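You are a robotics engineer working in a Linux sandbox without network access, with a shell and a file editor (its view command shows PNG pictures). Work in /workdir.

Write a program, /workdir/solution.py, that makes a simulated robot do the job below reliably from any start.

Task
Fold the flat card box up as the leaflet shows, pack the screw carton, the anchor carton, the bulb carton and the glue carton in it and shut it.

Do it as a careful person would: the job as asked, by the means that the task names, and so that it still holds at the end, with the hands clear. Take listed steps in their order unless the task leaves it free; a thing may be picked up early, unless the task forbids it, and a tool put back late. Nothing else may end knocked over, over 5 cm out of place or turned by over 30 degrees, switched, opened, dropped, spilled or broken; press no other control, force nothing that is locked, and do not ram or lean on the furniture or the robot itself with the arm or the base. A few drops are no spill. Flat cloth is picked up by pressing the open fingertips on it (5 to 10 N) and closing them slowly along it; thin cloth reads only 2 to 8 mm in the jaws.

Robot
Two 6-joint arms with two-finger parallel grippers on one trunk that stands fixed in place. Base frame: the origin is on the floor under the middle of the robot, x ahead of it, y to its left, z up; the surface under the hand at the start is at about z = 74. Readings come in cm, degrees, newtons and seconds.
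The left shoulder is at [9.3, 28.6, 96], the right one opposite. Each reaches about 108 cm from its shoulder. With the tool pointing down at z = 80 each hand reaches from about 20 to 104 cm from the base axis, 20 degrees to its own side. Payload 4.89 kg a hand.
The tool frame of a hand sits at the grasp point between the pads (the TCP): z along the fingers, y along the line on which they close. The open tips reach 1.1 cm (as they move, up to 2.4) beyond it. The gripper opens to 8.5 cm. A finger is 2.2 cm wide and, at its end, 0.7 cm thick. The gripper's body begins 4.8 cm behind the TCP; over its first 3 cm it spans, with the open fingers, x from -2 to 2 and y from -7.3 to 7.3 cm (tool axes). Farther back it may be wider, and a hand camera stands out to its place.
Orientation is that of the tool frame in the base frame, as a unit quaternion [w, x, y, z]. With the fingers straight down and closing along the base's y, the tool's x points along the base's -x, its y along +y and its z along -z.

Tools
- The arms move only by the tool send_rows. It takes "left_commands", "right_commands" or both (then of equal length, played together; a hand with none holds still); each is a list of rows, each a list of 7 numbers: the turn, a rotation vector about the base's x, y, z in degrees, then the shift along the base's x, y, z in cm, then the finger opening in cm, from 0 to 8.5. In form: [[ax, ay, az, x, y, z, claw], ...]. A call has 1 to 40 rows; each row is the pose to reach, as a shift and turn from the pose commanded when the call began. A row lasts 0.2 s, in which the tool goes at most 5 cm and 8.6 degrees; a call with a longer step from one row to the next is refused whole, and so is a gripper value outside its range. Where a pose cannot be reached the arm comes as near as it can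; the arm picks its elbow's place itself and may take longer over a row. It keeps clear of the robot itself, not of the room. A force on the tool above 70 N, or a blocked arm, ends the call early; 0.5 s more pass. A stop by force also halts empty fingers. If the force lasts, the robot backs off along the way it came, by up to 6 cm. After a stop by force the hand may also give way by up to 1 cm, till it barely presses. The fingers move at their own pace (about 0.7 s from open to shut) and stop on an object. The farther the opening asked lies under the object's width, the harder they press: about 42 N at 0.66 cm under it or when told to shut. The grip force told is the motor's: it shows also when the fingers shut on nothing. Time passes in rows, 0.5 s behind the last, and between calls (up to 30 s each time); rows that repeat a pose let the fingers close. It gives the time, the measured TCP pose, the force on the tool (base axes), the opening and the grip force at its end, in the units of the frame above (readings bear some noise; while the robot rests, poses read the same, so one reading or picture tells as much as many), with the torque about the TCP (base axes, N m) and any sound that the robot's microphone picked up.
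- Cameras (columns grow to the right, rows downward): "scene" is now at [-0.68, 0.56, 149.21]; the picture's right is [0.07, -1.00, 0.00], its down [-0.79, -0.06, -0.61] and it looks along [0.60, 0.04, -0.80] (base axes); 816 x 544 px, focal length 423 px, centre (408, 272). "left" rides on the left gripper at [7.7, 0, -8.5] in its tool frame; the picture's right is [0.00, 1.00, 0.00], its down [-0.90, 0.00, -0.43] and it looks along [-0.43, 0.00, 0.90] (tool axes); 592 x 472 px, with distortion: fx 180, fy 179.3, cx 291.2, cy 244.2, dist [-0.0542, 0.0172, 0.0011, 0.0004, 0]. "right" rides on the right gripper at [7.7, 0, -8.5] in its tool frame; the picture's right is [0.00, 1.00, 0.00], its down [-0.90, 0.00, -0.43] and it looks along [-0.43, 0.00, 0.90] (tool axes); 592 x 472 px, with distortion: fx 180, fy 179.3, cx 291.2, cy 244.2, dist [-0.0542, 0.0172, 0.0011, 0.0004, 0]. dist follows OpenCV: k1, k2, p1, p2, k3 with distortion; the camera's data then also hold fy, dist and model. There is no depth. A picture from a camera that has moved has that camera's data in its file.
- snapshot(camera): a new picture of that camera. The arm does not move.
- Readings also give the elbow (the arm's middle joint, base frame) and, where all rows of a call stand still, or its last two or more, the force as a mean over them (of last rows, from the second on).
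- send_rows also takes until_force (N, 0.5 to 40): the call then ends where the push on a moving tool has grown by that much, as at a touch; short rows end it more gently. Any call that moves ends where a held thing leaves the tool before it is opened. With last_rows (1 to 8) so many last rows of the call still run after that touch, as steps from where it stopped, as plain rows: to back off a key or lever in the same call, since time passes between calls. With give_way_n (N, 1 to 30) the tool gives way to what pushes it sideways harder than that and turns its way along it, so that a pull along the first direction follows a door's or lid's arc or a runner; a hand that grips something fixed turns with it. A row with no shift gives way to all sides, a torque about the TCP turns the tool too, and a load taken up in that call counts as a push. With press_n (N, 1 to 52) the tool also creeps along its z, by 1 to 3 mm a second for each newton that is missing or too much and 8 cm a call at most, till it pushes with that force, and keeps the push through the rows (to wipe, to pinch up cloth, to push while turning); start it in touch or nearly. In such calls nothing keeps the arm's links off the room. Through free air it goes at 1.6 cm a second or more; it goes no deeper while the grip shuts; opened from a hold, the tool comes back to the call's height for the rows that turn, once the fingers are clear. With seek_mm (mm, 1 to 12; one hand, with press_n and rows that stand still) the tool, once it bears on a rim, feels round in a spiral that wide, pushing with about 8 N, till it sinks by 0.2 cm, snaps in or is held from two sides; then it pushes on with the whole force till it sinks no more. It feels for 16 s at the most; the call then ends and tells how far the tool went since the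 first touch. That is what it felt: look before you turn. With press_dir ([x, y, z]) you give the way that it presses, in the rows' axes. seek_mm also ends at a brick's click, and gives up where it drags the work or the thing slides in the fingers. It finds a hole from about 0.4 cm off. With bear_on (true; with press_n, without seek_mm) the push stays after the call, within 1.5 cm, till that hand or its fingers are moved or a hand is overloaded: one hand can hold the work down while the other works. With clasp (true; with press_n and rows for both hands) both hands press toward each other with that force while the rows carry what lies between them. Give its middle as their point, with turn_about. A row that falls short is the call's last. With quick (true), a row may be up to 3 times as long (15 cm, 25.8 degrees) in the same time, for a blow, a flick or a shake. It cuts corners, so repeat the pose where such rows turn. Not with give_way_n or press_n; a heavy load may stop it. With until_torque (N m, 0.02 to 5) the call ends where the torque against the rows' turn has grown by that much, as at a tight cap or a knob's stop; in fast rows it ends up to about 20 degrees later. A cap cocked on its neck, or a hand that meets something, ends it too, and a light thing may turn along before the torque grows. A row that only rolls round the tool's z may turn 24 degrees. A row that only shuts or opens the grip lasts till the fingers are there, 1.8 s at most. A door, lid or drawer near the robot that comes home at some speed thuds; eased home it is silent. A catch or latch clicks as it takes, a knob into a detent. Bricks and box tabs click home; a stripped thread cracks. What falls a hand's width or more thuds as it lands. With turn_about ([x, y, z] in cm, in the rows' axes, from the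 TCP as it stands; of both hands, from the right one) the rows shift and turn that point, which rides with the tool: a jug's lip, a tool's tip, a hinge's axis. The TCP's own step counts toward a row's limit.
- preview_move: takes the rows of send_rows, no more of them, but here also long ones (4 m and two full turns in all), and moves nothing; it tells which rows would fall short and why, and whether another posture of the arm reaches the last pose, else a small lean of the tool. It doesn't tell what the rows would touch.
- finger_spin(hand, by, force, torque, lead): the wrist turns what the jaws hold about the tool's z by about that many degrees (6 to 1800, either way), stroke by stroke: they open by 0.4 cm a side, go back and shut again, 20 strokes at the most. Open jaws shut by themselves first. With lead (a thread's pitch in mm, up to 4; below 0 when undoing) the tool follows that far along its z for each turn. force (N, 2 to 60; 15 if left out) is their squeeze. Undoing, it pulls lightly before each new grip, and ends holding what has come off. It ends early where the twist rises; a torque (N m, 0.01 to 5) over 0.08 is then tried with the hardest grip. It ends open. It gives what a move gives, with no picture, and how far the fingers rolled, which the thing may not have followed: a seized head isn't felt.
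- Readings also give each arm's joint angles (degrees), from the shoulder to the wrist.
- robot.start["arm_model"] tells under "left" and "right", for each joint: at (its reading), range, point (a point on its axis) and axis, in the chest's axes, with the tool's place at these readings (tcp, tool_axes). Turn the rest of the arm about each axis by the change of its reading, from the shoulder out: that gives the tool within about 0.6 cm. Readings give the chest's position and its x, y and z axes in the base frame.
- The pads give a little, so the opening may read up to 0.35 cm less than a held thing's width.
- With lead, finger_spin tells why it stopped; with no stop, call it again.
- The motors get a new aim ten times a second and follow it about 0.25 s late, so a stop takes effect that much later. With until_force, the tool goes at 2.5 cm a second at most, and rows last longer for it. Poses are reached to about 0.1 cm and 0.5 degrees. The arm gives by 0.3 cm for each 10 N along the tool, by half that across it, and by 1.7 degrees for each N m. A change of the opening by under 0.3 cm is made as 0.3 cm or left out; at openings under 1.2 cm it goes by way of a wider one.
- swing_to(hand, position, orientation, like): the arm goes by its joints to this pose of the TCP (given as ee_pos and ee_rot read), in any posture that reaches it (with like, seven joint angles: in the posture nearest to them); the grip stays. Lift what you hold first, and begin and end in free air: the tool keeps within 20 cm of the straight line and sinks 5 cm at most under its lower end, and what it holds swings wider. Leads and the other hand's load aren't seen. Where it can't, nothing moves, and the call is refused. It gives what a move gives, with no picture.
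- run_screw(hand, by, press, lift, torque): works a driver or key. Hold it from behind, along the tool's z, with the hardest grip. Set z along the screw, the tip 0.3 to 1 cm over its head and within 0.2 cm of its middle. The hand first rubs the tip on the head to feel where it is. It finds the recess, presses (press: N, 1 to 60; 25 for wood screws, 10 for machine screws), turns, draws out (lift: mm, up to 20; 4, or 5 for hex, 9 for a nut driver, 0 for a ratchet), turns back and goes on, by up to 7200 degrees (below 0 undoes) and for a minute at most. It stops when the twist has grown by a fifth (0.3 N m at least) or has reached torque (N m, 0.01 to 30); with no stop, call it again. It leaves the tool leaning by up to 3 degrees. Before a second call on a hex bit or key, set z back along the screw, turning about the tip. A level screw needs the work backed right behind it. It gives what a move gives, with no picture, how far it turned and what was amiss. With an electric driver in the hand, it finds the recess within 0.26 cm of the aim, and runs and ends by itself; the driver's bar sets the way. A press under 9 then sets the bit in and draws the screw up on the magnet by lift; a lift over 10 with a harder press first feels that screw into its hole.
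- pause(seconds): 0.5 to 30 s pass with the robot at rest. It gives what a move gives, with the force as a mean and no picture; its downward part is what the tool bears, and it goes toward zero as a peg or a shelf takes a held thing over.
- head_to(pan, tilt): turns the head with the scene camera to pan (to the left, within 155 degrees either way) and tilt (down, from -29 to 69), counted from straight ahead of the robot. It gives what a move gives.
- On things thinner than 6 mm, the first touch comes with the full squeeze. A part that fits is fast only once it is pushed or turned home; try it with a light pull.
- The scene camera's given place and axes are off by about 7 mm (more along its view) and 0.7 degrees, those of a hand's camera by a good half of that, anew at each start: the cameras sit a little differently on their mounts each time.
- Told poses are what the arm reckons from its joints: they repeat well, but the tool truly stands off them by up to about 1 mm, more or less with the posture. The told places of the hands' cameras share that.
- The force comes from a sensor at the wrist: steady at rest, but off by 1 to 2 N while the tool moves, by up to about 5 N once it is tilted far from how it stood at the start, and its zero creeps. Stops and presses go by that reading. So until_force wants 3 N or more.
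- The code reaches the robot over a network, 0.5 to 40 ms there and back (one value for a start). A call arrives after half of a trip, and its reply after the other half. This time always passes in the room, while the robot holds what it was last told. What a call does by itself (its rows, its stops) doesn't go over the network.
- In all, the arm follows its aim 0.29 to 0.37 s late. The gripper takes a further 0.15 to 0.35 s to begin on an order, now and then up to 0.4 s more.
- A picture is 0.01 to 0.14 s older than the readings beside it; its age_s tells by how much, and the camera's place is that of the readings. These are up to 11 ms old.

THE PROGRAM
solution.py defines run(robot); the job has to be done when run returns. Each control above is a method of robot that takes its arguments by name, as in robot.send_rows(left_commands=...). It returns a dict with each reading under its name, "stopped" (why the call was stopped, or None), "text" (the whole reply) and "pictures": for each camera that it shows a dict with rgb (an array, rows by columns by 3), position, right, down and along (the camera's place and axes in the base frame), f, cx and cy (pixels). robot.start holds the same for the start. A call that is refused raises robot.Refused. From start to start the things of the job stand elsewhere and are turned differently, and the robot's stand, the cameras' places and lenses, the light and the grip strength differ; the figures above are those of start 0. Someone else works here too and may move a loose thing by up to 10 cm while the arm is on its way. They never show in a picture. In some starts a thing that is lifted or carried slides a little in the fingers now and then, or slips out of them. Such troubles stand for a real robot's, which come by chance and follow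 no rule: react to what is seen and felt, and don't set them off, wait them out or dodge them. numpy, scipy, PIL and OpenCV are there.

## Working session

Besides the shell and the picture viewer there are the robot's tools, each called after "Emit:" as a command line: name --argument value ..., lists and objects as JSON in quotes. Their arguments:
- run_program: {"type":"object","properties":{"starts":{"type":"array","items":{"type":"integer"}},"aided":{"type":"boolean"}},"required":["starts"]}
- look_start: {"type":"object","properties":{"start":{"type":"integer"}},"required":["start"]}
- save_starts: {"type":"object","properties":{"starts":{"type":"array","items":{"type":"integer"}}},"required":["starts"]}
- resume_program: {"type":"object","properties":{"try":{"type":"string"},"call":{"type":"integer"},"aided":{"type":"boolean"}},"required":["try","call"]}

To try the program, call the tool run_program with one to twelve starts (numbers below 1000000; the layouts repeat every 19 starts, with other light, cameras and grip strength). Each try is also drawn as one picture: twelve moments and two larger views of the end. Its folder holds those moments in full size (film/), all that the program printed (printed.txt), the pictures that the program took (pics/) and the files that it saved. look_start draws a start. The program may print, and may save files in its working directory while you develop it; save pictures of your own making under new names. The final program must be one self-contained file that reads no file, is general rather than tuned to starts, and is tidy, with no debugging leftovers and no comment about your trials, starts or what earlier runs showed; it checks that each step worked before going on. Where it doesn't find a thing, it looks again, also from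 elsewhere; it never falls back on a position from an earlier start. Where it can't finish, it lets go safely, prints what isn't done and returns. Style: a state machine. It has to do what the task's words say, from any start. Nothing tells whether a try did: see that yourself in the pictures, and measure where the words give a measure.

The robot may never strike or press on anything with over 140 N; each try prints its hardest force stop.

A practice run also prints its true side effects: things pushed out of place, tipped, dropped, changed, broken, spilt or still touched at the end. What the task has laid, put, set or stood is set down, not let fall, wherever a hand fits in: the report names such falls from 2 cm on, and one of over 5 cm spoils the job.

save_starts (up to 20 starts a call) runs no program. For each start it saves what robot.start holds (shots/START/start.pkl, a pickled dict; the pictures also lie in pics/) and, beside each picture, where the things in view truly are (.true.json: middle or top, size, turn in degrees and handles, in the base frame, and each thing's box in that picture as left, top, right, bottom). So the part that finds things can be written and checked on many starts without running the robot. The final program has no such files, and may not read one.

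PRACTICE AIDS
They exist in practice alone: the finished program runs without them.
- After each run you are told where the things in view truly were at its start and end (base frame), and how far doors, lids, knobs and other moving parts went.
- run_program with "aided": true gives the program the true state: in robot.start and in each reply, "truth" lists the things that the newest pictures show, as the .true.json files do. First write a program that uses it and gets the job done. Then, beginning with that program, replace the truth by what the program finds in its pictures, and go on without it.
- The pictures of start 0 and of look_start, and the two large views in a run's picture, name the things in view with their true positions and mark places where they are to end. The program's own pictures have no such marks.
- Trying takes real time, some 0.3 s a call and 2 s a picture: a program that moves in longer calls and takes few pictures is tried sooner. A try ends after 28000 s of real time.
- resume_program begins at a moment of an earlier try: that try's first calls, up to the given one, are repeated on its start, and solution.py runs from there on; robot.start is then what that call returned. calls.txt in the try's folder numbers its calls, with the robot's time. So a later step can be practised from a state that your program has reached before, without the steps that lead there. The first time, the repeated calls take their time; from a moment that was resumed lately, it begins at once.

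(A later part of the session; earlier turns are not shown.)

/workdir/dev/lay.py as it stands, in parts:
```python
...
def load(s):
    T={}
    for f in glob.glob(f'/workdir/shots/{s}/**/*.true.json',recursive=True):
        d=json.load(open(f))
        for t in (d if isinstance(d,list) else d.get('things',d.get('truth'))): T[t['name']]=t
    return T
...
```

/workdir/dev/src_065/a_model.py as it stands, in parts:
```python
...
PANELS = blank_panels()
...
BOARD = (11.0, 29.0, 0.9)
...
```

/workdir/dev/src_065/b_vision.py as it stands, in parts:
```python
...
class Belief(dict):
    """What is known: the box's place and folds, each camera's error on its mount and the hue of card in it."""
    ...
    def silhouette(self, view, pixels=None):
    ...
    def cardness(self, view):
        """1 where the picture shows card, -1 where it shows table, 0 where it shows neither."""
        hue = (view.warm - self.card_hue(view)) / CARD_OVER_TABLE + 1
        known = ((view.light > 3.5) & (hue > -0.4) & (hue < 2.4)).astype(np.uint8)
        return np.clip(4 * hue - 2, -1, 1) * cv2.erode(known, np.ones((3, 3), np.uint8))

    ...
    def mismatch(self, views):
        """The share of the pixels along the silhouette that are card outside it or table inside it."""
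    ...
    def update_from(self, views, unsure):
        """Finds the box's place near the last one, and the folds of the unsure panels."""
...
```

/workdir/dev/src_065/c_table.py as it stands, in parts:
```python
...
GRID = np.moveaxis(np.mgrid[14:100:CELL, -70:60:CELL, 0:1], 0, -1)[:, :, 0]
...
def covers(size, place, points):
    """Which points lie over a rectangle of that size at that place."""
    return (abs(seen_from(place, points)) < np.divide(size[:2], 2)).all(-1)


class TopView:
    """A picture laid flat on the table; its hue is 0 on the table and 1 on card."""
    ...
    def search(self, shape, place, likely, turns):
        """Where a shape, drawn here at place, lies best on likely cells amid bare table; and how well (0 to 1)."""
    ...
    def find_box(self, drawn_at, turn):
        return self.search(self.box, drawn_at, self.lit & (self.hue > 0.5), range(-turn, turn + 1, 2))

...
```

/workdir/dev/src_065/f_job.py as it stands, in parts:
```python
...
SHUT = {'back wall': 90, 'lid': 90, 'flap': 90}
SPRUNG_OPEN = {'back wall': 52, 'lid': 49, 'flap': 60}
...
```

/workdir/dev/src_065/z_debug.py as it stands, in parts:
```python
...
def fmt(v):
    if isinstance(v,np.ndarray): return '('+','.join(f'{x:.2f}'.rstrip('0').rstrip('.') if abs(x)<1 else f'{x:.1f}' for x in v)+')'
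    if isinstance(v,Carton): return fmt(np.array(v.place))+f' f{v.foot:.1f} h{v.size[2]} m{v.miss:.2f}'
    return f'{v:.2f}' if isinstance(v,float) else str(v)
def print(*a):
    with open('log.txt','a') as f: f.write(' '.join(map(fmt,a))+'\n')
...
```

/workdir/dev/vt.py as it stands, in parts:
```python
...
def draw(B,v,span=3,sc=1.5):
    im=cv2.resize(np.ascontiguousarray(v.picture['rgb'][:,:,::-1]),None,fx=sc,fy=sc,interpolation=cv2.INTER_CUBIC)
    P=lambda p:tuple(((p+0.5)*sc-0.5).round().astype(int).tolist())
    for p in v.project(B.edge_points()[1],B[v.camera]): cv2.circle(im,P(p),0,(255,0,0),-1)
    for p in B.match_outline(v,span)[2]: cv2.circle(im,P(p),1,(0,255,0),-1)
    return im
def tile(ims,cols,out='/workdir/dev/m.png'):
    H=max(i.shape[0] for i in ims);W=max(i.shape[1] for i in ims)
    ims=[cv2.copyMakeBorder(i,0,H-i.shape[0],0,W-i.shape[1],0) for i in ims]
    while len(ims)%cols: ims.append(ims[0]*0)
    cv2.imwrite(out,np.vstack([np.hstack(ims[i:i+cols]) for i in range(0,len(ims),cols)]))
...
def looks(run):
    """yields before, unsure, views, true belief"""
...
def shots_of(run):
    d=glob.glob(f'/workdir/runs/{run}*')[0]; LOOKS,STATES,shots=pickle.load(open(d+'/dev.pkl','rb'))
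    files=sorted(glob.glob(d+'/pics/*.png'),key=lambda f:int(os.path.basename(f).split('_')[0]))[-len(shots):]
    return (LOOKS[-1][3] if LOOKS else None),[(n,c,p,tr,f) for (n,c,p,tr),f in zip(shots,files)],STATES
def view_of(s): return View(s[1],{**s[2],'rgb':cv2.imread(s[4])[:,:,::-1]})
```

```bash
cd /workdir/dev && cat src/b_vision.py src/c_table.py
```

```text
# ---------------------------------------------------------------- seeing

CARD_OVER_TABLE = 0.19      # how much warmer in hue card is than the table
CARD_OVER_WHITE = (0.22, 0.35)      # how much redder and yellower it is than white


class View:
    """One picture, as shadow-proof hues and log brightness, with its camera."""

    def __init__(self, camera, picture):
        self.camera, self.picture = camera, picture
        self.axes = np.array([picture[key] for key in ('right', 'down', 'along')])
        logs = np.log(cv2.GaussianBlur(np.asarray(picture['rgb'], np.float32), (0, 0), 0.6) + 4)
        self.light = logs.mean(2)
        self.red = logs[..., 0] - logs[..., 1]
        self.yellow = logs[..., 1] - logs[..., 2]
        self.warm = self.yellow + 0.4 * self.red

    def project(self, points, mount):
        """Pixels of base-frame points; mount is the camera's shift and turn from its told place."""
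        p = self.picture
        q = (points - np.asarray(p['position'])) @ self.axes.T - mount[:3]
        q = q @ about(mount[3:], 1).as_matrix()
        depth = np.maximum(q[..., 2], 0.3 * np.hypot(q[..., 0], q[..., 1]) + 1e-6)
        x, y = q[..., 0] / depth, q[..., 1] / depth
        if p.get('dist') is not None:
            k1, k2, p1, p2, k3 = p['dist']
            r2 = x * x + y * y
            gain = 1 + r2 * (k1 + r2 * (k2 + r2 * k3))
            x, y = (x * gain + 2 * p1 * x * y + p2 * (r2 + 2 * x * x),
                    y * gain + 2 * p2 * x * y + p1 * (r2 + 2 * y * y))
        return np.stack([p['f'] * x + p['cx'], p.get('fy', p['f']) * y + p['cy']], -1)


def sample(image, pixels):
    """The image's values at pixels; NaN outside it."""
    return ndimage.map_coordinates(image, [pixels[..., 1], pixels[..., 0]], float, order=1, cval=np.nan)


class Belief(dict):
    """What is known: the box's place and folds, each camera's error on its mount and the hue of card in it."""

    def __init__(self, known=()):
        super().__init__({'lying on': 'floor', **{name: 0.0 for name in PANELS}}, place=np.zeros(3),
                         scene=np.zeros(6), left=np.zeros(6), right=np.zeros(6))
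        self.update(known)

    def edge_points(self):
        """All panels' edges in the base frame: points on the outer face, on the inner one, and a step along."""
        frames = folded(self)
        return placed(np.concatenate([
            np.array([points, points + CARD * Z, points + 0.1 * ways]) @ frames[name][0].T + frames[name][1]
            for name, (points, ways) in EDGES.items()], axis=1), self['place'])

    def silhouette(self, view, pixels=None):
        if pixels is None:
            pixels = view.project(self.edge_points(), self[view.camera])
        mask = np.zeros(view.warm.shape, np.uint8)
        ends = np.cumsum([len(points) for points, _ in EDGES.values()])
        for face in (pixels[0], pixels[1], (pixels[0] + pixels[1]) / 2):
            for polygon in np.split(np.round(face * 8).astype(np.int32), ends[:-1]):
                cv2.fillPoly(mask, [polygon], 1, shift=3)
        return cv2.morphologyEx(mask, cv2.MORPH_CLOSE, np.ones((3, 3), np.uint8))

    def card_hue(self, view):
        if ('hue', view.camera) in self:
            return self['hue', view.camera]
        seen = view.warm[(self.silhouette(view) > 0) & (view.warm > 0.28) & (view.light > 4.2)]
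        return np.median(seen) if seen.size else 9.0

    def white(self, view):
        """The red and the yellow that white has in this view, judged by the card."""
        card = (self.silhouette(view) > 0) & (self.cardness(view) > 0.5) & (view.light > 4.2)
        return np.median([view.red[card], view.yellow[card]], axis=1) - CARD_OVER_WHITE

    def cardness(self, view):
        """1 where the picture shows card, -1 where it shows table, 0 where it shows neither."""
        hue = (view.warm - self.card_hue(view)) / CARD_OVER_TABLE + 1
        known = ((view.light > 3.5) & (hue > -0.4) & (hue < 2.4)).astype(np.uint8)
        return np.clip(4 * hue - 2, -1, 1) * cv2.erode(known, np.ones((3, 3), np.uint8))

    def match_outline(self, view, span):
        """Pairs points of the box's silhouette with card-to-table edges up to span pixels away.

        Gives the points' faces and numbers, the edges' pixels and their normals."""
        pixels = view.project(self.edge_points(), self[view.camera])
        mask = self.silhouette(view, pixels)
        normal = (pixels[2] - pixels[0])[:, ::-1] * (1, -1)
        normal = np.r_[normal, -normal]
        normal /= np.linalg.norm(normal, axis=1, keepdims=True) + 1e-9
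        number = np.arange(len(normal)) % pixels.shape[1]
        face = (((pixels[1] - pixels[0])[number] * normal).sum(1) > 0).astype(int)
        start = pixels[face, number]
        across = sample(mask, start[:, None] + np.array([-3, 2.5, 5])[:, None] * normal[:, None])
        rim = (across[:, 0] > 0.5) & (across[:, 1:].sum(1) < 0.3)
        face, number, start, normal = face[rim], number[rim], start[rim], normal[rim]

        steps = np.arange(-span - 4, span + 4.1, 0.5)
        line = start[:, None] + steps[:, None] * normal[:, None]
        hue = (sample(view.warm, line) - self.card_hue(view)) / CARD_OVER_TABLE + 1
        hue[~(sample(view.light, line) > 3.75)] = np.nan
        windows = np.lib.stride_tricks.sliding_window_view(hue, 17, axis=1)
        inside, outside = windows[..., :5].mean(2), windows[..., -5:].mean(2)
        drop = windows @ np.r_[np.ones(8), 0, -np.ones(8)] / 8
        fits = (inside > 0.55) & (inside < 2.2) & (outside > -0.55) & (outside < 0.6) & (drop > 0.35)
        best = np.where(fits, drop, 0).argmax(1)
        rows = np.flatnonzero(fits.any(1) & (best > 0) & (best < drop.shape[1] - 1))
        pick = rows, best[rows]
        share = (windows[pick][:, 4:13] - outside[pick][:, None]) / (inside - outside)[pick][:, None].clip(0.3)
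        offset = steps[best[rows] + 8] + (share.clip(0, 1).mean(1) - 0.5) * 4.5
        return face[rows], number[rows], start[rows] + offset[:, None] * normal[rows], normal[rows]

    def fit(self, views, doubts, spans=(12, 6, 3)):
        """Adjusts the entries named in doubts (their standard deviations) till the silhouette fits the views.

        Gives the number of edge points that agree and the standard deviations that are left."""
        prior = np.hstack([self[key] for key in doubts])
        sigma = np.hstack(list(doubts.values()))
        cuts = np.cumsum([np.size(doubt) for doubt in doubts.values()])[:-1]

        def misses(change):
            for key, value in zip(doubts, np.split(prior + change * sigma, cuts)):
                self[key] = value if value.size > 1 else value[0]
            points = self.edge_points()
            return np.concatenate([
                ((view.project(points[face, number], self[view.camera]) - edge) * normal).sum(1)
                for view, (face, number, edge, normal) in zip(views, matches)])

        change, unit = np.zeros(len(prior)), np.eye(len(prior))
        for span in spans:
            matches = [self.match_outline(view, span) for view in views]
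            miss = misses(change)
            slope = np.array([(misses(change + 0.01 * row) - miss) / 0.01 for row in unit]).T
            step = np.zeros(len(prior))
            for scale in np.geomspace(span, 0.6, 8):
                weighted = slope.T / (1 + ((miss + slope @ step) / scale) ** 2)
                spread = np.linalg.inv(weighted @ slope + unit)
                step = -spread @ (weighted @ miss + change)
            change += step
            miss = misses(change)
        return int((abs(miss) < 1.2).sum()), dict(zip(doubts, np.split(np.sqrt(np.diag(spread)) * sigma, cuts)))

    def set_fold(self, name, angle):
        """Sets a panel's fold, and those of the panels that go with it."""
        self[name] = angle
        if name == 'front wall':
            self.update({'wall top': angle, 'inner wall': angle ** 2 / 90})
        for ear, panel in PANELS.items():
            if name[0] == 'side' and panel.parent == name and self[ear] < 10:
                self[ear] = -37 * ramp(angle, 60, 88)

    def scan(self, views, names):
        """Tries each named panel over its whole swing, and keeps the fold that covers card best."""
        maps = [self.cardness(view) for view in views]
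        for name in names:
            def covered(angle):
                self.set_fold(name, angle)
                points = self.edge_points()
                return sum(np.vdot(self.silhouette(view, view.project(points, self[view.camera])), cardness)
                           for view, cardness in zip(views, maps)) - 2 * min(abs(angle - expected), 30)

            expected = self[name]
            lowest = -40 if 'ear' in name[0] else 0
            self.set_fold(name, max([*range(lowest, 101, 10), expected], key=covered))

    def mismatch(self, views):
        """The share of the pixels along the silhouette that are card outside it or table inside it."""
        wrong = known = 1
        for view in views:
            mask = self.silhouette(view)
            band = cv2.morphologyEx(mask, cv2.MORPH_GRADIENT, np.ones((21, 21), np.uint8)) > 0
            agreement = (self.cardness(view) * (2.0 * mask - 1))[band]
            wrong, known = wrong + (agreement < -0.5).sum(), known + (abs(agreement) > 0.5).sum()
        return wrong / known

    def update_from(self, views, unsure):
        """Finds the box's place near the last one, and the folds of the unsure panels."""
        self.scan(views, unsure)
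        if self.mismatch(views) > 0.05:
            self.fit(views[:1], {'place': (2, 2, 4)}, (14, 7))
            self.scan(views, unsure)
        self.fit(views, {'place': (1, 1, 2), **{name: 10 for name in unsure}}, (12, 7, 4, 3))


CELL = 0.5
GRID = np.moveaxis(np.mgrid[14:100:CELL, -70:60:CELL, 0:1], 0, -1)[:, :, 0]


def on_grid(points):
    """Column and row of base-frame points in a map over GRID."""
    return ((points - GRID[0, 0]) / CELL)[..., 1::-1]


def covers(size, place, points):
    """Which points lie over a rectangle of that size at that place."""
    return (abs(seen_from(place, points)) < np.divide(size[:2], 2)).all(-1)


class TopView:
    """A picture laid flat on the table; its hue is 0 on the table and 1 on card."""

    def __init__(self, view, belief):
        pixels = view.project(GRID + TABLE * Z, belief[view.camera])
        warm, light = sample(view.warm, pixels), sample(view.light, pixels)
        ahead = GRID[..., 0] > 32
        self.lit = light > np.nanmedian(light[ahead]) - 0.8
        self.hue = (warm - np.nanmedian(warm[ahead])) / CARD_OVER_TABLE
        self.bare = self.lit & (abs(self.hue) < 0.4)
        self.box = sample(belief.silhouette(view), pixels) > 0.5

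    def search(self, shape, place, likely, turns):
        """Where a shape, drawn here at place, lies best on likely cells amid bare table; and how well (0 to 1)."""
        best, radius = (0, place), 90
        for turn in turns:
            matrix = cv2.getRotationMatrix2D(tuple(on_grid(placed((0, 0, 0), place))), float(turn), 1)
            matrix[:, 2] += radius - on_grid(placed((0, 0, 0), place))
            body = cv2.warpAffine(shape.astype(float), matrix, (2 * radius + 1,) * 2)
            ring = cv2.dilate(body, np.ones((7, 7))) - body
            score = (signal.correlate(likely * 1.0, body / body.sum(), 'same', 'fft')
                     * (0.5 + 0.5 * signal.correlate(self.bare * 1.0, ring / ring.sum(), 'same', 'fft')))
            cell = np.unravel_index(score.argmax(), score.shape)
            if score[cell] > best[0]:
                best = score[cell], np.array([*GRID[cell][:2], place[2] + turn])
        return best[::-1]

    def find_box(self, drawn_at, turn):
        return self.search(self.box, drawn_at, self.lit & (self.hue > 0.5), range(-turn, turn + 1, 2))

    def find_board(self):
        drawn_at = GRID.mean((0, 1))
        wood = (self.hue > 0.3) & ~self.box & ~self.find_leaflet() & (self.beyond_edge() > 1)
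        likely = ndimage.binary_closing(wood, iterations=6)
        place, score = self.search(covers(BOARD, drawn_at, GRID), drawn_at, likely, range(0, 180, 2))
        if score < 0.4:
            raise Trouble('the goods board is not to be seen')
        return place

    def find_leaflet(self):
        """The cells that the leaflet stands on or hides."""
        white = self.lit & (self.hue < -0.5) & (GRID[..., 0] > 45) & (abs(GRID[..., 1] + 15) < 50)
        labels, count = ndimage.label(ndimage.binary_opening(white))
        sizes = np.bincount(labels.ravel())[1:]
        if not count or sizes.max() * CELL ** 2 < 100:
            raise Trouble('the leaflet is not to be seen')
        hull = cv2.convexHull(cv2.findNonZero((labels == sizes.argmax() + 1).astype(np.uint8)))
        return cv2.fillConvexPoly(np.zeros(white.shape, np.uint8), hull, 1) > 0

    def beyond_edge(self):
        """How far each cell lies beyond the table's near edge."""
        strips = np.moveaxis(np.mgrid[-2.75:3:0.5, -45:45, 0:1], 0, -1)

        def contrast(line):
            bare = np.nan_to_num(sample(self.bare, on_grid(placed(strips, line))))
            return (bare * np.sign(strips[..., 0])).mean()

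        x, _, yaw = max(((x, 0, yaw) for x in np.arange(14, 46, CELL) for yaw in range(-20, 21)), key=contrast)
        return (GRID - x * X) @ [cos(yaw), sin(yaw), 0]


Carton = namedtuple('Carton', 'place foot size miss')
# Each carton's hue (0 is red, 90 yellow), how far it may stray, and the least strength of colour that counts.
CARTON_COLOURS = {'screw': (222, 25, 0.05), 'anchor': (86, 15, 0.4), 'bulb': (8, 22, 0.2), 'glue': (168, 27, 0.1)}
BEARINGS = np.array([cos(np.arange(0, 360, 15)), sin(np.arange(0, 360, 15))])
CORNERS = np.array([(u, v, z) for u in (-0.5, 0.5) for v in (-0.5, 0.5) for z in (0, 1)])


def carton_masks(view, white, name):
    """The pixels that have this carton's colour; the same with white print; and those with its sheen too."""
    red, yellow = view.red - white[0], view.yellow - white[1]
    hue, spread, paleness = CARTON_COLOURS[name]
    strength, toward = np.hypot(red, yellow), red * cos(hue) + yellow * sin(hue)
    bright = view.light - np.median(view.light[view.light > 4])
    coloured = (toward > strength * cos(spread)) & (strength > paleness + 4.5 / np.exp(view.light))
    printed = (red * cos(52) + yellow * sin(52) < 0.08) & (bright > 0) & (strength < 0.2)
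    sheen = (toward > strength * cos(spread + 10)) & (bright > 0.3)
    return np.logical_or.accumulate([ndimage.binary_opening(mask, np.ones((speck, speck)))
                                     for mask, speck in ((coloured, 2), (printed, 3), (sheen, 2))])


def fit_carton(view, mount, name, blob, start, foot_at):
    """The way of lying, near start, in which the carton best fills the blob's convex outline."""
    extent = (blob @ BEARINGS).max(0) + 0.5
    a, b, c = CARTONS[name]
    fits = []
    for size, handicap in (((a, b, c), 0), ((a, c, b), 0.05), ((b, c, a), 0.08)):
        def misses(place):
            miss = (view.project(placed(CORNERS * size, place, foot), mount) @ BEARINGS).max(0) - extent
            return miss - np.clip(miss.mean(), -2, 0.7)     # colour bleeds past an edge

        for yaw in (0, 60, 120):
            place = (*start[:2], yaw)
            for _ in range(2):
                foot = foot_at(place)
                place = optimize.least_squares(misses, place, x_scale=(1, 1, 20), max_nfev=20).x
            pixel = np.sqrt(a * b / len(blob))
            fits.append(Carton(place, foot, size, np.sqrt(np.mean(misses(place) ** 2)) * pixel + handicap))
    return min(fits, key=lambda fit: fit.miss)


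def find_carton(view, mount, white, name, foot_at):
    """The best fit of this carton to a patch of its colour, or None; foot_at tells the ground's height."""
    pixels = view.project(GRID + (TABLE + 1.5) * Z, mount)
    masks, fits = carton_masks(view, white, name), []
    for mask in masks:
        labels, _ = ndimage.label(ndimage.binary_dilation(mask, np.ones((7, 7))))
        cells = ndimage.map_coordinates(labels, [pixels[..., 1], pixels[..., 0]], order=0)
        areas = np.bincount(cells.ravel()) * CELL ** 2
        fits += [fit_carton(view, mount, name, np.argwhere((labels == k) & mask)[:, ::-1],
                            GRID[cells == k].mean(0), foot_at)
                 for k in range(1, len(areas)) if 10 < areas[k] < 120 and masks[0][labels == k].sum() > 25]
    return min(fits, key=lambda fit: fit.miss, default=None)


# What a stage needs, in the box frame: points (u, v) with their distance from other things,
# points with table under them, and where each hand's wrist gets nearest to its shoulder.
Needs = namedtuple('Needs', 'free borne wrists')
SHOULDERS = {'left': (6, 42), 'right': (6, -42)}
NEAREST_WRIST = 29
HANDY = (50, -7, 0)     # the box's place that suits the arms best
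OUTLINE = along(mirrored((8.7, 20.7), (14.3, 15), (14.3, -15), (13, -31), (7, -37.3)) + [(8.7, 20.7)], 2.5)[0][:, :2]
FLAT_BLANK = Needs(
    free=[(OUTLINE, 0.5), ([(15.5, -3)], 2.5), ([(14.2, -26)], 2.5), ([(0, 21.5)], 3), ([(0, -39)], 3)],
    borne=[(-14, 9), (-17, -3), (-11, -33)],
    wrists=[('right', (-15, -3)), ('right', (-13.6, -10.3)), ('right', (0, -38)), ('left', (0, 31)),
            ('left', (-13.6, 10.3))])
FAR_WING = Needs(
    free=[(along([(9.3, 10), (9.3, -15), (13, -20), (13, -31), (7, -37.3)], 2.5)[0][:, :2], 0.5),
          ([(-9, 10), (0, 10), (9, 10)], 5), ([(14.2, -26)], 2.5), ([(0, -39)], 3)],
    borne=[(-10, 9), (-11, -33)],
    wrists=[('right', (0, -38))])
NEAR_WING = Needs(
    free=[(along([(9.3, 10), (9.3, -33), (7, -37.3)], 2.5)[0][:, :2], 1.5), ([(-9, 10), (0, 10), (9, 10)], 5)],
    borne=[(-10, 9), (-16, -26)],
    wrists=[('right', (-13.7, -25))])


class Room:
    """What stands on the table and where it ends: tells where the box can be worked on."""

    def __init__(self, top):
        self.board = top.find_board()
        taken = top.find_leaflet() | covers(BOARD, self.board, GRID)
        self.clearance = (ndimage.distance_transform_edt(~taken) - ndimage.distance_transform_edt(taken)) * CELL
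        self.support = top.beyond_edge()

    @staticmethod
    def spread(points, places):
        """Box-frame points (u, v) for the box at each of many places: places by points by (x, y, z)."""
        x, y, yaw = np.reshape(places, (-1, 3)).T[..., None]
        u, v = np.transpose(points)
        return np.stack([x + u * cos(yaw) - v * sin(yaw), y + u * sin(yaw) + v * cos(yaw), 0 * x * u], -1)

    def least(self, field, points, places):
        cells = on_grid(self.spread(points, places))
        return ndimage.map_coordinates(field, [cells[..., 1], cells[..., 0]], order=1, mode='nearest').min(1)

    def margins(self, needs, places):
        return np.array(
            [self.least(self.clearance, points, places) - distance for points, distance in needs.free]
            + [self.least(self.support, needs.borne, places)]
            + [np.linalg.norm(self.spread([point], places)[:, 0, :2] - SHOULDERS[hand], axis=1) - NEAREST_WRIST
               for hand, point in needs.wrists])

    def best_place(self, needs, liked):
        """The place that meets the needs well and is nearest to the liked one."""
        places = np.mgrid[36:60:0.5, -26:2, -24:25:2].reshape(3, -1).T
        off = (((places - liked) / (30, 30, 45)) ** 2).sum(1)
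        return places[(np.exp(-self.margins(needs, places)).sum(0) + off).argmin()]

    def will_do(self, needs, place, best, slack):
        """Whether a place meets the needs nearly as well as the best one."""
        enough = min(self.margins(needs, best).min(), 2) - slack
        return self.margins(needs, place).min() > enough and abs(place[2] - best[2]) < 6 + 4 * slack

    def way(self, needs, start, goal):
        """Places from start to goal, bowed so as to keep the box off the other things."""
        share = np.linspace(0, 1, 25)[1:, None]
        ways = [start + (goal - start) * share + np.sin(np.pi * share) * (x, y, 0)
                for x in (0, -1.5, -3, -5) for y in (0, -1.5, -3, -5)]
        return max(ways, key=lambda way: np.minimum(self.least(self.clearance, needs.free[0][0], way), 1.5).sum())
```

```bash
cd /workdir/dev && cat src/z_debug.py build.py vt.py; ls /workdir /workdir/dev; ls /workdir/runs 2>/dev/null | tail -15
```

```text
# ================================================================ development hook
import pickle, base64, traceback
SHORT = {('side',1):('left side','S+'),('side',-1):('right side','S-'),('front ear',1):('left front ear','FE+'),('front ear',-1):('right front ear','FE-'),
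 ('back ear',1):('left back ear','BE+'),('back ear',-1):('right back ear','BE-'),'front wall':('front wall','FW'),'wall top':('wall top','WT'),'inner wall':('inner wall','IW'),
 'back wall':('back wall','BW'),'lid':('lid','LID'),('wing',1):('left lid wing','W+'),('wing',-1):('right lid wing','W-'),'flap':('lid flap','LF')}
def fmt(v):
    if isinstance(v,np.ndarray): return '('+','.join(f'{x:.2f}'.rstrip('0').rstrip('.') if abs(x)<1 else f'{x:.1f}' for x in v)+')'
    if isinstance(v,Carton): return fmt(np.array(v.place))+f' f{v.foot:.1f} h{v.size[2]} m{v.miss:.2f}'
    return f'{v:.2f}' if isinstance(v,float) else str(v)
def print(*a):
    with open('log.txt','a') as f: f.write(' '.join(map(fmt,a))+'\n')
def true_place(T):
    b=T['flat card box']; yaw=(b['yaw']+360)%360-180
    M={'left side':(9.15,0),'right side':(-9.15,0),'front wall':(0,9.65),'back wall':(0,-9.65)}
    A=[(0,0)];B=[b['centre'][:2]]
    if b['tilt']>4:
        M={'back wall':(0,-9.65),'lid':(0,-14.77),'lid flap':(0,-33.06)}; A=[(0,-9.65+9.65*cos(b['tilt']))]
    for k,m in M.items():
        if 'flat card box '+k in T: A.append(m);B.append(T['flat card box '+k]['pivot'][:2])
    A=np.array(A,float);B=np.array(B,float)
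    if len(A)>2:
        a=A-A.mean(0);bb=B-B.mean(0); yaw=np.degrees(np.arctan2((a[:,0]*bb[:,1]-a[:,1]*bb[:,0]).sum(),(a*bb).sum()))
    return np.r_[B.mean(0)-placed([*A.mean(0),0],(0,0,yaw))[:2],yaw]
class Spy:
    def __init__(s,robot): s.r=robot; s.start=robot.start; s.Refused=robot.Refused; s.n=OFFSET; s.T={}; s.shots=[]; s.clock=0
    def __getattr__(s,k):
        def f(**kw):
            rep=getattr(s.r,k)(**kw); s.n+=1; s.clock=rep.get('clock',s.clock)
            if k=='snapshot':
                c=kw['camera']; s.T.update({t['name']:t for t in rep.get('truth',[])}); s.shots.append((s.n,c,{a:b for a,b in rep['pictures'][c].items() if a!='rgb'},rep.get('truth',[])))
            extra=[l[:130] for l in rep['text'].split('\n') if l.startswith(('heard','stopped')) or 'reach' in l]
            extra=[l for l in extra if not('until_force' in kw and l.startswith('stopped') and 'limit' not in l and 'held' not in l) and not('held thing' in l and not VERBOSE)]
            if extra: print('   !',f'#{s.n}',extra)
            return rep
        return f
LOOKS=[]; HISTORY=[]; LAST={}; SEEN={}; MIS=[0]
_mis=Belief.mismatch
def _m(s,v): MIS.append(_mis(s,v)); return MIS[-1]
Belief.mismatch=_m
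def folds_of(T): return {k:T['flat card box '+n]['now'] for k,(n,_) in SHORT.items() if 'flat card box '+n in T}
def changed(T):
    F=folds_of(T); out=' '.join(f'{SHORT[k][1]}={a:.0f}' for k,a in F.items() if abs(a-LAST.get(k,0))>1.4)
    LAST.update({k:a for k,a in F.items() if abs(a-LAST.get(k,0))>1.4}); return out
def off(job,T):
    if 'flat card box' not in T: return ''
    d=true_place(T)-job.belief['place']; d[:2]=placed([*d[:2],0],(0,0,-job.belief['place'][2]))[:2]; t=T['flat card box']['tilt']
    return 'off'+fmt(d)+(f' tilt{t}' if t else '')
Plain=Job
class Job(Plain):
    def note(s,*a): print('  ',*a)
    def peek(s,tag,cams=('left','right')):
        if not PEEK: return
        s.robot.T={}
        for c in cams: s.view(c)
        r=s.arms.reply; print('  .',tag,f'#{s.robot.n}','L',s.force('left').round(),r['left_width'],'R',s.force('right').round(),r['right_width'],changed(s.robot.T),off(s,s.robot.T))
    def go(s,hand,path,**kw):
        if kw.get('carrying') and DROPS and isinstance(path,list) and np.linalg.norm(path[0].tcp-path[1].tcp)>12:
            k=DROPS.pop(0)
            if k>=0:
                super().go(hand,[path[0],between(path[0],path[1],k)],**kw); w=s.arms.aim[hand].opening
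                super().go(hand,s.arms.shifted(hand,opening=w+1.2),dwell=0.8); super().go(hand,s.arms.shifted(hand,opening=w),dwell=0.4)
                raise Trouble(f'forced drop {k} at {fmt(seen_from(s.belief["place"],s.arms.aim[hand].tcp))}')
        return super().go(hand,path,**kw)
    def look(s,*unsure,**kw):
        s.robot.T={}; n=len(s.robot.shots); before=dict(s.belief); err=None; out=None
        try: out=super().look(*unsure,**kw)
        except Trouble as e: err=e
        T=s.robot.T; LOOKS.append((before,unsure,s.robot.shots[n:],dict(s.belief)))
        F=folds_of(T); print('  look',f'#{s.robot.n}',s.belief['place'],off(s,T),f'm{MIS[-1]:.2f}',*[f'{SHORT[k][1]}={s.belief[k]:.0f}'+(f'/{F[k]:.0f}' if abs(F.get(k,s.belief[k])-s.belief[k])>2.5 else '') for k in SHORT if (k in unsure and abs(s.belief[k]-SEEN.get(k,0))>4) or abs(F.get(k,s.belief[k])-s.belief[k])>8],err or ''); SEEN.update({k:s.belief[k] for k in unsure}); changed(T)
        if CHEAT:
            s.belief.update(folds_of(T))
            if 'flat card box' in T and np.abs(true_place(T)-s.belief['place'])[:2].max()>0.3: s.belief['place']=true_place(T)
        elif err: raise err
        return out
def wrap(name):
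    def f(s):
        if not HISTORY or HISTORY[-1][1]!=name: print(f'== {name} #{s.robot.n} t={s.robot.clock:.0f}')
        HISTORY.append((s.robot.n,name,pickle.dumps(({k:({a:tuple(b) for a,b in v.items()} if k=='lying' else v) for k,v in s.__dict__.items() if k not in('robot','arms','belief','room')},dict(s.belief),s.room and {k:(v.astype(np.float16) if getattr(v,'ndim',0)==2 else v) for k,v in s.room.__dict__.items()},{h:s.arms.aim[h].opening for h in HANDS}))))
        if name==STOP or (STOP and RESUME and len(HISTORY)>4): raise SystemExit
        return getattr(Plain,name)(s)
    return f
for _n in STATE_NAMES: setattr(Job,_n,wrap(_n))
plain_run=run
def run(robot):
    spy=Spy(robot)
    if RESUME:
        import zlib
        name,blob=RESUME; d,b,room,op=pickle.loads(zlib.decompress(base64.b64decode(blob)))
        def first(s):
            s.__dict__.update(d); s.belief.update(b); s.room=Room.__new__(Room); s.room.__dict__.update({k:(v.astype(float) if getattr(v,'ndim',0)==2 else v) for k,v in room.items()})
            s.lying={a:Carton(*b) for a,b in s.lying.items()}
            for h in HANDS: s.arms.aim[h]=s.arms.aim[h]._replace(opening=op[h])
            return name
        Job.find_blank=first
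    try: plain_run(spy)
    except SystemExit: pass
    except Exception: print(traceback.format_exc()[-330:])
    print('END',f'#{spy.n} t={spy.clock:.0f}')
    pickle.dump((LOOKS,HISTORY,spy.shots),open('dev.pkl','wb'))
"""build.py [final] [cheat] [peek] [stop=state] [resume=run:state[:k]]"""
import sys,glob,re,pickle,base64,zlib
A=dict((a.split('=')+[True])[:2] for a in sys.argv[1:])
s=''.join(open(f).read() for f in sorted(glob.glob('/workdir/dev/src/[a-y]_*.py')))
if 'final' in A:
    s=re.sub(r'\n    def (note|peek)\(self, \*a\):\n        pass\n','',s); s=re.sub(r'\n *self\.(note|peek)\(.*','',s)
else:
    names=sorted({'find_blank'}|{n for n in re.findall(r"'([a-z_]+)'",s[s.index('class Job'):]) if f'def {n}(self)' in s}); R=None; off=0
    if 'resume' in A:
        r,st,*k=A['resume'].split(':'); d=glob.glob(f'/workdir/runs/{r}*')[0] if '_' not in r else f'/workdir/runs/{r}'
        off,name,blob=[x for x in pickle.load(open(d+'/dev.pkl','rb'))[1] if x[1]==st][int(k[0]) if k else 0]
        R=(A.get('as','exp' if 'exp' in A else name),base64.b64encode(zlib.compress(blob)).decode()); print('resume',d,'call',off)
    s+=f"\nDROPS=[{A.get('drops','')}]; CHEAT={'cheat' in A}; PEEK={'peek' in A}; VERBOSE={'verbose' in A}; STOP={A.get('stop')!r}; OFFSET={off}; STATE_NAMES={names}\nRESUME={R!r}\n"+open('/workdir/dev/src/z_debug.py').read()
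if 'exp' in A: s+='\n'+open(f"/workdir/dev/x/{A['exp']}.py").read()+'\nJob.exp=exp\n'
open('/workdir/solution.py','w').write(s); compile(s,'solution.py','exec')
import pickle,glob,time
for f in sorted(glob.glob('/workdir/dev/src/[a-y]_*.py')): exec(compile(open(f).read(),f,'exec'))
def draw(B,v,span=3,sc=1.5):
    im=cv2.resize(np.ascontiguousarray(v.picture['rgb'][:,:,::-1]),None,fx=sc,fy=sc,interpolation=cv2.INTER_CUBIC)
    P=lambda p:tuple(((p+0.5)*sc-0.5).round().astype(int).tolist())
    for p in v.project(B.edge_points()[1],B[v.camera]): cv2.circle(im,P(p),0,(255,0,0),-1)
    for p in B.match_outline(v,span)[2]: cv2.circle(im,P(p),1,(0,255,0),-1)
    return im
def tile(ims,cols,out='/workdir/dev/m.png'):
    H=max(i.shape[0] for i in ims);W=max(i.shape[1] for i in ims)
    ims=[cv2.copyMakeBorder(i,0,H-i.shape[0],0,W-i.shape[1],0) for i in ims]
    while len(ims)%cols: ims.append(ims[0]*0)
    cv2.imwrite(out,np.vstack([np.hstack(ims[i:i+cols]) for i in range(0,len(ims),cols)]))
np.set_printoptions(precision=2,suppress=True,linewidth=200)
def true_place(truth):
    T={t['name']:t for t in truth}; b=T['flat card box']; yaw=(b['yaw']+360)%360-180
    M={'left side':(9.15,0),'right side':(-9.15,0),'front wall':(0,9.65),'back wall':(0,-9.65)}
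    if abs(T.get('flat card box back wall',{'now':9})['now'])<.5: M['lid']=(0,-14.77)
    if 'lid' in M and abs(T.get('flat card box lid',{'now':9})['now'])<.5: M['lid flap']=(0,-33.06)
    A=[(0,0)];B=[b['centre'][:2]]
    for k,m in M.items():
        if 'flat card box '+k in T: A.append(m);B.append(T['flat card box '+k]['pivot'][:2])
    A=np.array(A,float);B=np.array(B,float)
    if len(A)>2:
        a=A-A.mean(0);bb=B-B.mean(0); yaw=np.degrees(np.arctan2((a[:,0]*bb[:,1]-a[:,1]*bb[:,0]).sum(),(a*bb).sum()))
    return np.r_[B.mean(0)-placed([*A.mean(0),0],(0,0,yaw))[:2],yaw]
import os,re
_z=open('/workdir/dev/src/z_debug.py').read(); exec(_z[_z.index('SHORT ='):_z.index('def print')]); exec(_z[_z.index('def true_place'):_z.index('class Spy')].replace('true_place','true_place_T')); exec(_z[_z.index('def folds_of'):_z.index('def changed')])
def looks(run):
    """yields before, unsure, views, true belief"""
    d=glob.glob(f'/workdir/runs/{run}*')[0]; LOOKS,STATES,shots=pickle.load(open(d+'/dev.pkl','rb'))
    files=sorted(glob.glob(d+'/pics/*.png'),key=lambda f:int(os.path.basename(f).split('_')[0]))[-len(shots):]; F={s[0]:f for s,f in zip(shots,files)}
    HUE={}
    for before,unsure,ss,after in LOOKS:
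        V=[];T={}
        for n,c,p,tr in ss:
            assert c in F[n]; V.append(View(c,{**p,'rgb':cv2.imread(F[n])[:,:,::-1]})); T.update({t['name']:t for t in tr})
        B=Belief(); B.update(after)
        for n,c,p,tr in shots:
            if n<=ss[-1][0]: B.update(folds_of({t['name']:t for t in tr}))
        if 'flat card box' in T: B['place']=true_place_T(T)
        A=Belief(); A.update(before)
        if not HUE: HUE.update({('hue',v.camera):B.card_hue(v) for v in V})
        A.update(HUE); B.update(HUE)
        yield ss[-1][0],A,unsure,V,B
def shots_of(run):
    d=glob.glob(f'/workdir/runs/{run}*')[0]; LOOKS,STATES,shots=pickle.load(open(d+'/dev.pkl','rb'))
    files=sorted(glob.glob(d+'/pics/*.png'),key=lambda f:int(os.path.basename(f).split('_')[0]))[-len(shots):]
    return (LOOKS[-1][3] if LOOKS else None),[(n,c,p,tr,f) for (n,c,p,tr),f in zip(shots,files)],STATES
def view_of(s): return View(s[1],{**s[2],'rgb':cv2.imread(s[4])[:,:,::-1]})
/workdir:
dev
pics
runs
shots
solution.py
start0

/workdir/dev:
L
P
S
a.txt
all.png
b.txt
build.py
cam.py
e0.py
e1.py
e_back.py
e_carry.py
e_close.py
e_front.py
e_raise.py
e_roll.py
ed.py
lay.py
lib0.py
m.png
m2.png
mont.py
prim.py
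src
src_044
src_049
src_065
t1.py
t2.py
t3.py
t4.py
t5.py
t6.py
t7.py
vt.py
x
062_start204
063_start204
064_start204
065_start380
065_start381
065_start382
065_start383
065_start385
065_start386
065_start387
065_start388
065_start392
065_start394
065_start396
065_start398
```

```bash
cd /workdir/dev && grep -n "== shut" -A16 ../runs/065_start380/log.txt | cut -c1-220; sed -n 372,386p ../runs/065_start380/calls.txt | cut -c1-260
cat > t8.py <<'E'
from vt import *
import pickle
d='/workdir/runs/065_start380'
LOOKS,H,shots=pickle.load(open(d+'/dev.pkl','rb'))
for n,name,blob in H[-24:-17]:
    dd,b,room,op=pickle.loads(blob); print(n,name,b['place'],b['back wall'],b['lid'],b['flap'],op)
L=list(looks('065_start380'))
n,A,unsure,V,B=L[-1]
A.update({k:v for k,v in LOOKS[-1][0].items() if k[0]=='hue'})
A.update_from(V,())
print(n,A['place'],B['place'],[round(A.mismatch([v]),2) for v in V],A.mismatch(V))
print({k:(round(A[k]),round(B[k])) for k in PANELS})
ims=[]
for v in V: ims.append(draw(A,v,3,1))
for v in V:
    c=A.cardness(v); m=A.silhouette(v)
    im=np.dstack([(c+1)*127]*3).astype(np.uint8); e=cv2.morphologyEx(m,cv2.MORPH_GRADIENT,np.ones((2,2),np.uint8))>0; im[e]=(0,0,255); ims.append(im)
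ims=[i[:472,110:702] if i.shape[1]>600 else i for i in ims]
tile(ims,3)
E
python t8.py
```

```text
67:== shut #359 t=789
68-  look #370 (51.6,-4.2,-1.6)  m0.06 
69-  look #374 (51.6,-4.2,-1.6)  m0.15 the box does not look as it should
70-Setback in shutting the lid: the box does not look as it should
71-== recover #374 t=816
72-   ! #380 ['right hand out of reach, approached as far as the arm can: row 22 (row 22: joint 3 at its end (1 is at the shoulder); short by 1.1']
73-Setback in shutting the lid: a move ended early: out of reach
74-   ! #382 ['right hand out of reach, approached as far as the arm can: row 2 (row 2: joint 3 at its end (1 is at the shoulder); short by 0.8 c']
75-Setback in shutting the lid: a move ended early: out of reach
76-   ! #384 ['right hand out of reach, approached as far as the arm can: row 2 (row 2: joint 3 at its end (1 is at the shoulder); short by 0.8 c']
77-Setback in shutting the lid: a move ended early: out of reach
78-   ! #386 ['right hand out of reach, approached as far as the arm can: row 2 (row 2: joint 3 at its end (1 is at the shoulder); short by 0.8 c']
79-Setback in shutting the lid: a move ended early: out of reach
80-   ! #388 ['right hand out of reach, approached as far as the arm can: row 2 (row 2: joint 3 at its end (1 is at the shoulder); short by 0.8 c']
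81-Setback in shutting the lid: a move ended early: out of reach
82-   ! #390 ['right hand out of reach, approached as far as the arm can: row 2 (row 2: joint 3 at its end (1 is at the shoulder); short by 0.8 c']
83-Setback in shutting the lid: a move ended early: out of reach
372 816.5 s snapshot
373 816.5 s snapshot
374 816.5 s snapshot
375 818.7 s send_rows
376 820.3 s send_rows
377 822.0 s send_rows
378 826.8 s send_rows
379 826.8 s snapshot
380 832.5 s send_rows
381 834.4 s send_rows
382 835.4 s send_rows
383 836.8 s send_rows
384 837.8 s send_rows
385 839.3 s send_rows
386 840.3 s send_rows
342 pack [51.61 -4.78 -2.04] 22.7297140052394 0 60.817803901337804 {'left': np.float64(8.0), 'right': np.float64(8.0)}
357 pack [51.61 -4.78 -2.05] 22.7297140052394 0 60.817803901337804 {'left': np.float64(3.6), 'right': np.float64(8.0)}
359 pack [51.61 -4.78 -2.05] 22.7297140052394 0 60.817803901337804 {'left': np.float64(8.0), 'right': np.float64(8.0)}
359 shut [51.61 -4.78 -2.05] 22.7297140052394 0 60.817803901337804 {'left': np.float64(8.0), 'right': np.float64(8.0)}
374 recover [51.63 -4.18 -1.57] 89 70 60.817803901337804 {'left': np.float64(6.0), 'right': np.float64(6.782111028048802)}
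380 recover [63.5  26.5  34.43] 89 70 60.817803901337804 {'left': np.float64(8.0), 'right': np.float64(8.0)}
382 recover [63.5  26.5  34.43] 89 70 60.817803901337804 {'left': np.float64(8.5), 'right': np.float64(8.5)}
374 [51.64 -3.56 -1.96] [51.63 -4.18 -1.57] [np.float64(0.05), np.float64(0.14), np.float64(0.18)] 0.146220109906431
{'floor': (0, 0), 'front wall': (90, 90), 'wall top': (90, 90), 'inner wall': (90, 90), 'back wall': (89, 89), 'lid': (70, 70), 'flap': (61, 61), ('side', -1): (90, 90), ('front ear', -1): (90, 90), ('back ear', -1): (90, 90), ('wing', -1): (96, 96), ('side', 1): (90, 90), ('front ear', 1): (90, 90), ('back ear', 1): (90, 90), ('wing', 1): (98, 98)}
```

View /workdir/dev/m.png

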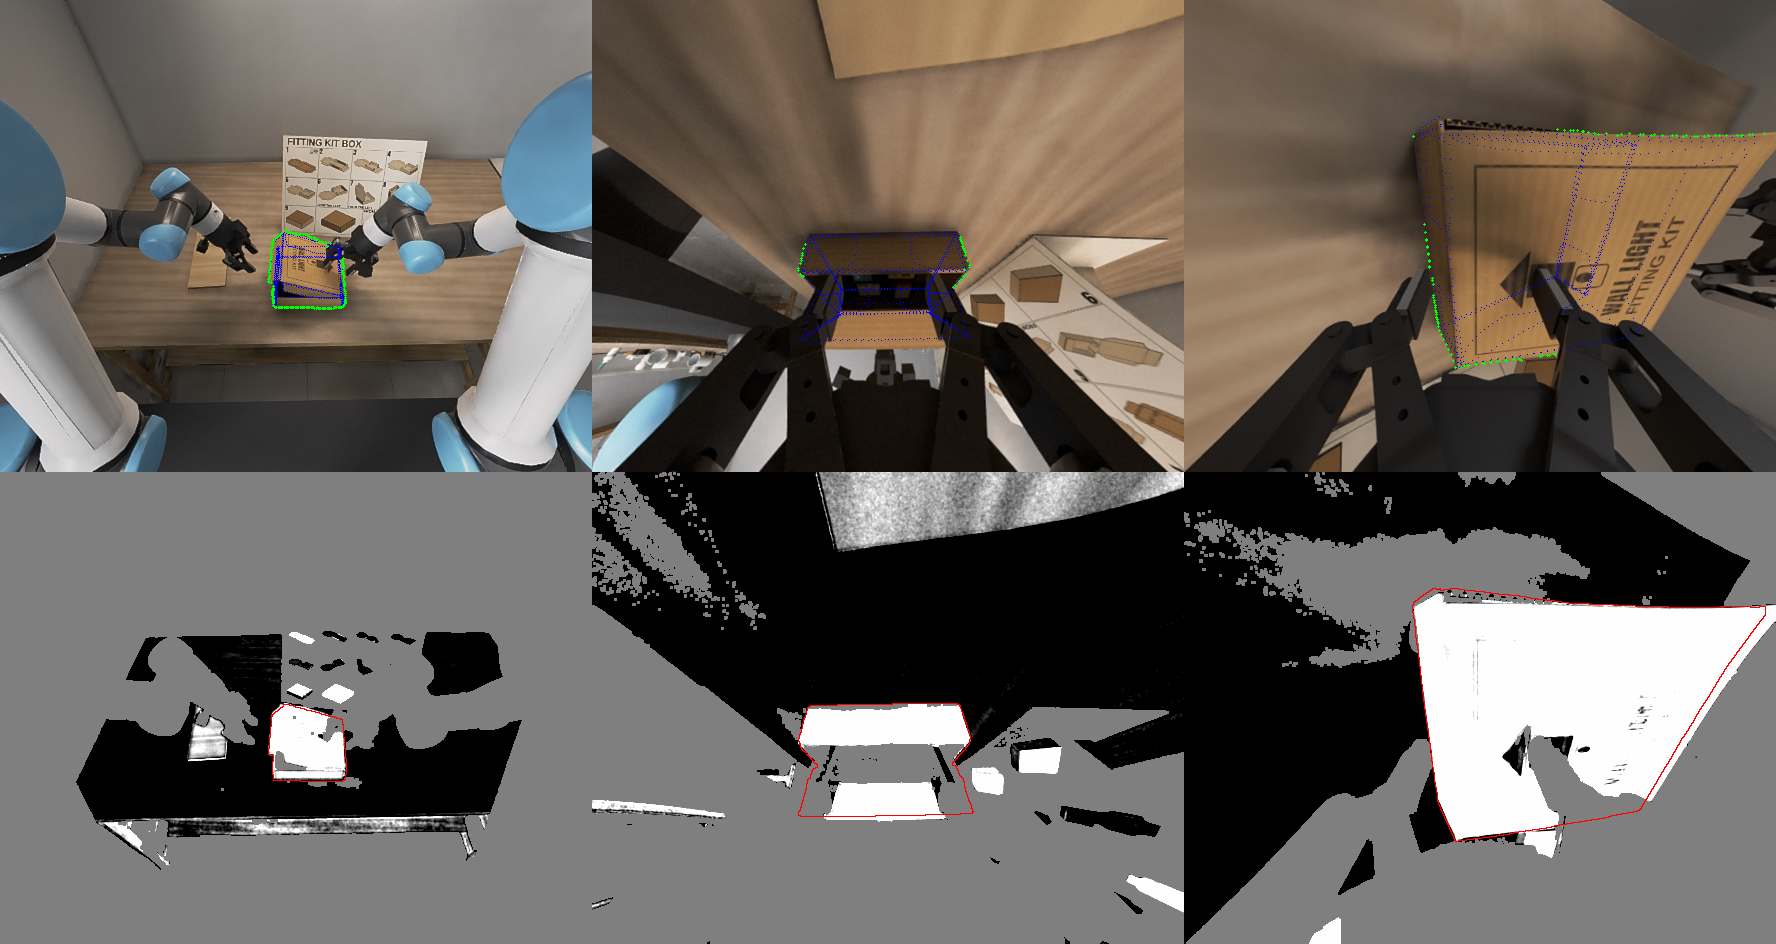

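```bash
cd /workdir/dev && cat > t9.py <<'E'
from vt import *
import sys
from multiprocessing import Pool
def one(d):
    out=[]
    try: LOOKS,H,shots=pickle.load(open(d+'/dev.pkl','rb'))
    except Exception: return ''
    for (n,A,unsure,V,B),(before,_,ss,after) in zip(looks(os.path.basename(d)),LOOKS):
        if before['back wall']==89 and not unsure:
            A=Belief(before); r=[]
            aided=any(s[3] for s in ss)
            for un in ((),('lid',),('lid','back wall','flap')):
                C=Belief(A); C.update_from(V,un); dd=C['place']-B['place']
                r.append(f"m{C.mismatch(V):.2f} {fmt(dd)} "+'/'.join(f'{C[k]:.0f}' for k in un))
            out.append(f"{os.path.basename(d)} {before['lid']} "+(f"T{B['lid']:.0f}/{B['back wall']:.0f}/{B['flap']:.0f} " if aided else '')+' | '.join(r))
    return '\n'.join(out)
D=[d for r in sys.argv[1:] for d in sorted(glob.glob(f'/workdir/runs/{r}*'))]
with Pool(4) as p: print('\n'.join(x for x in p.map(one,D) if x))
E
nproc; time python t9.py 044 045 046 047 048 065 2>&1 | grep -v " 48 m" | cut -c1-200 | head -50
```

```text
2
065_start380 70 m0.15 (0.02,0.63,-0.39)  | m0.06 (0.03,0.66,-0.4) 68 | m0.06 (0.04,0.63,-0.35) 68/90/64
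065_start381 70 m0.06 (0,0,0)  | m0.05 (-0,-0.01,0) 70 | m0.05 (0.05,-0.03,0.23) 68/91/69
065_start382 70 m0.09 (0,0,0)  | m0.05 (-0,0.02,-0.08) 69 | m0.05 (0.01,-0.03,0.02) 68/90/66
065_start383 70 m0.05 (0,0,0)  | m0.04 (-0.01,0.01,-0.04) 69 | m0.03 (0.01,-0.07,0.07) 67/91/65
065_start385 70 m0.09 (0,0,0)  | m0.05 (0,0,0.03) 69 | m0.05 (0.02,-0.04,0.04) 67/92/66
065_start386 70 m0.07 (0,0,0)  | m0.06 (0.02,0,-0) 71 | m0.07 (0.02,-0.02,0.04) 70/90/65
065_start387 70 m0.11 (0,0,0)  | m0.09 (0.02,0,0.12) 68 | m0.09 (0.03,-0.04,0.2) 64/92/70
065_start388 70 m0.05 (0,0,0)  | m0.04 (0,-0.01,-0.06) 71 | m0.04 (0,-0.06,-0.04) 69/91/66
065_start392 70 m0.10 (0,0,0)  | m0.05 (-0,0.02,-0.04) 69 | m0.05 (0.01,-0.06,0.07) 66/91/65
065_start394 70 m0.04 (0,0,0)  | m0.04 (0,0,0) 70 | m0.03 (0,-0.05,0.09) 69/90/63
065_start396 70 m0.04 (0,0,0)  | m0.04 (0,0.03,-0.04) 70 | m0.04 (-0.01,-0.02,-0) 70/90/66
065_start398 70 m0.05 (0,0,0)  | m0.04 (0,0.02,-0.05) 69 | m0.04 (0.01,-0.03,0.07) 68/90/-18
real	0m19.084s
user	0m36.170s
sys	0m1.056s
```

```bash
cd /workdir/dev && python t9.py 065 2>&1 | grep " 48 m" | cut -c1-120 | head -12
cat > t8.py <<'E'
from vt import *
d='/workdir/runs/065_start380'
B0,S,H=shots_of('065_start380')
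n,name,blob=[h for h in H if h[1]=='recover'][0]; dd,b,room,op=pickle.loads(blob)
v=view_of([s for s in S if s[0]==379][0]); ims=[]
taken=room['clearance'].astype(float)<0
for g in ({},SHUT,SPRUNG_OPEN,{'back wall':46,'lid':32},{'back wall':25,'lid':0}):
    B=Belief({**b,**g}); t=TopView(v,B); r=t.find_box(B['place'],40)
    r2=t.search(t.box,B['place'],t.lit&(t.hue>0.5)&~covers(BOARD,room['board'],GRID),range(-40,41,2))
    print(g,r,r2); B['place']=r2[0]; ims.append(draw(B,v,3,2)[300:700,500:1200])
ims.append(cv2.resize(np.dstack([(t.lit&(t.hue>0.5))*255,t.bare*120,taken*255]).astype(np.uint8)[::-1,::-1],None,fx=2.3,fy=2.3))
tile(ims[2:],2)
E
python t8.py
```

```text
065_start380 48 m0.06 (0,0,0)  | m0.05 (0.01,-0.01,-0.17) 49 | m0.05 (0,-0.1,-0.18) 47/91/48
065_start381 48 m0.07 (0,0,0)  | m0.07 (0.02,-0.01,-0.08) 49 | m0.07 (0.05,-0.08,-0.2) 46/92/68
065_start382 48 m0.08 (0,0,0)  | m0.07 (0.01,-0.02,-0.15) 49 | m0.07 (0.01,-0.07,-0.05) 47/91/30
065_start383 48 m0.06 (0,0,0)  | m0.05 (-0,-0.04,0.03) 49 | m0.05 (0,-0.11,0.09) 47/91/32
065_start385 48 m0.08 (0,0,0)  | m0.06 (-0,0.02,0.06) 47 | m0.06 (0.02,-0.02,-0.08) 44/92/66
065_start386 48 m0.06 (0,0,0)  | m0.05 (0.01,-0.02,-0.22) 50 | m0.05 (0.02,-0.05,-0.29) 49/90/66
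065_start387 48 m0.09 (0,0,0)  | m0.08 (-0.01,0.03,0.18) 47 | m0.07 (0.01,-0.01,-0.02) 45/92/67
065_start388 48 m0.06 (0,0,0)  | m0.05 (-0,-0.01,-0.07) 49 | m0.06 (0,-0.06,-0.12) 47/91/68
065_start392 48 m0.06 (0,0,0)  | m0.06 (-0,0.02,0.02) 48 | m0.06 (0.01,-0.02,-0.02) 45/91/32
065_start394 48 m0.07 (0,0,0)  | m0.06 (0,-0.04,-0.37) 49 | m0.06 (0,-0.02,-0.36) 49/89/29
065_start396 48 m0.05 (0,0,0)  | m0.05 (0.01,-0.02,-0.17) 49 | m0.05 (-0,-0.12,-0.04) 47/91/67
065_start398 48 m0.06 (0,0,0)  | m0.04 (0.03,-0.03,-0.33) 49 | m0.04 (0.04,-0.08,-0.44) 48/91/30
{} (array([ 60.  ,  29.  , -27.57]), np.float64(0.4968694151063599)) (array([ 61.5 , -13.  , -41.57]), np.float64(0.44171908268934074))
{'back wall': 90, 'lid': 90, 'flap': 90} (array([63.5 , 26.5 , 34.43]), np.float64(0.5032834722159835)) (array([ 56.  , -16.5 ,  18.43]), np.float64(0.45830863178416215))
{'back wall': 52, 'lid': 49, 'flap': 60} (array([52.  , -8.5 , -3.57]), np.float64(0.42218121078018517)) (array([52.  , -8.5 , -3.57]), np.float64(0.42218121078018517))
{'back wall': 46, 'lid': 32} (array([52.  ,  0.5 ,  0.43]), np.float64(0.5232335376152575)) (array([52.  ,  0.5 ,  0.43]), np.float64(0.5232335376152573))
{'back wall': 25, 'lid': 0} (array([49.  , -0.5 , 32.43]), np.float64(0.4382715935431996)) (array([49.  , -0.5 , 32.43]), np.float64(0.4382715935431996))
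```

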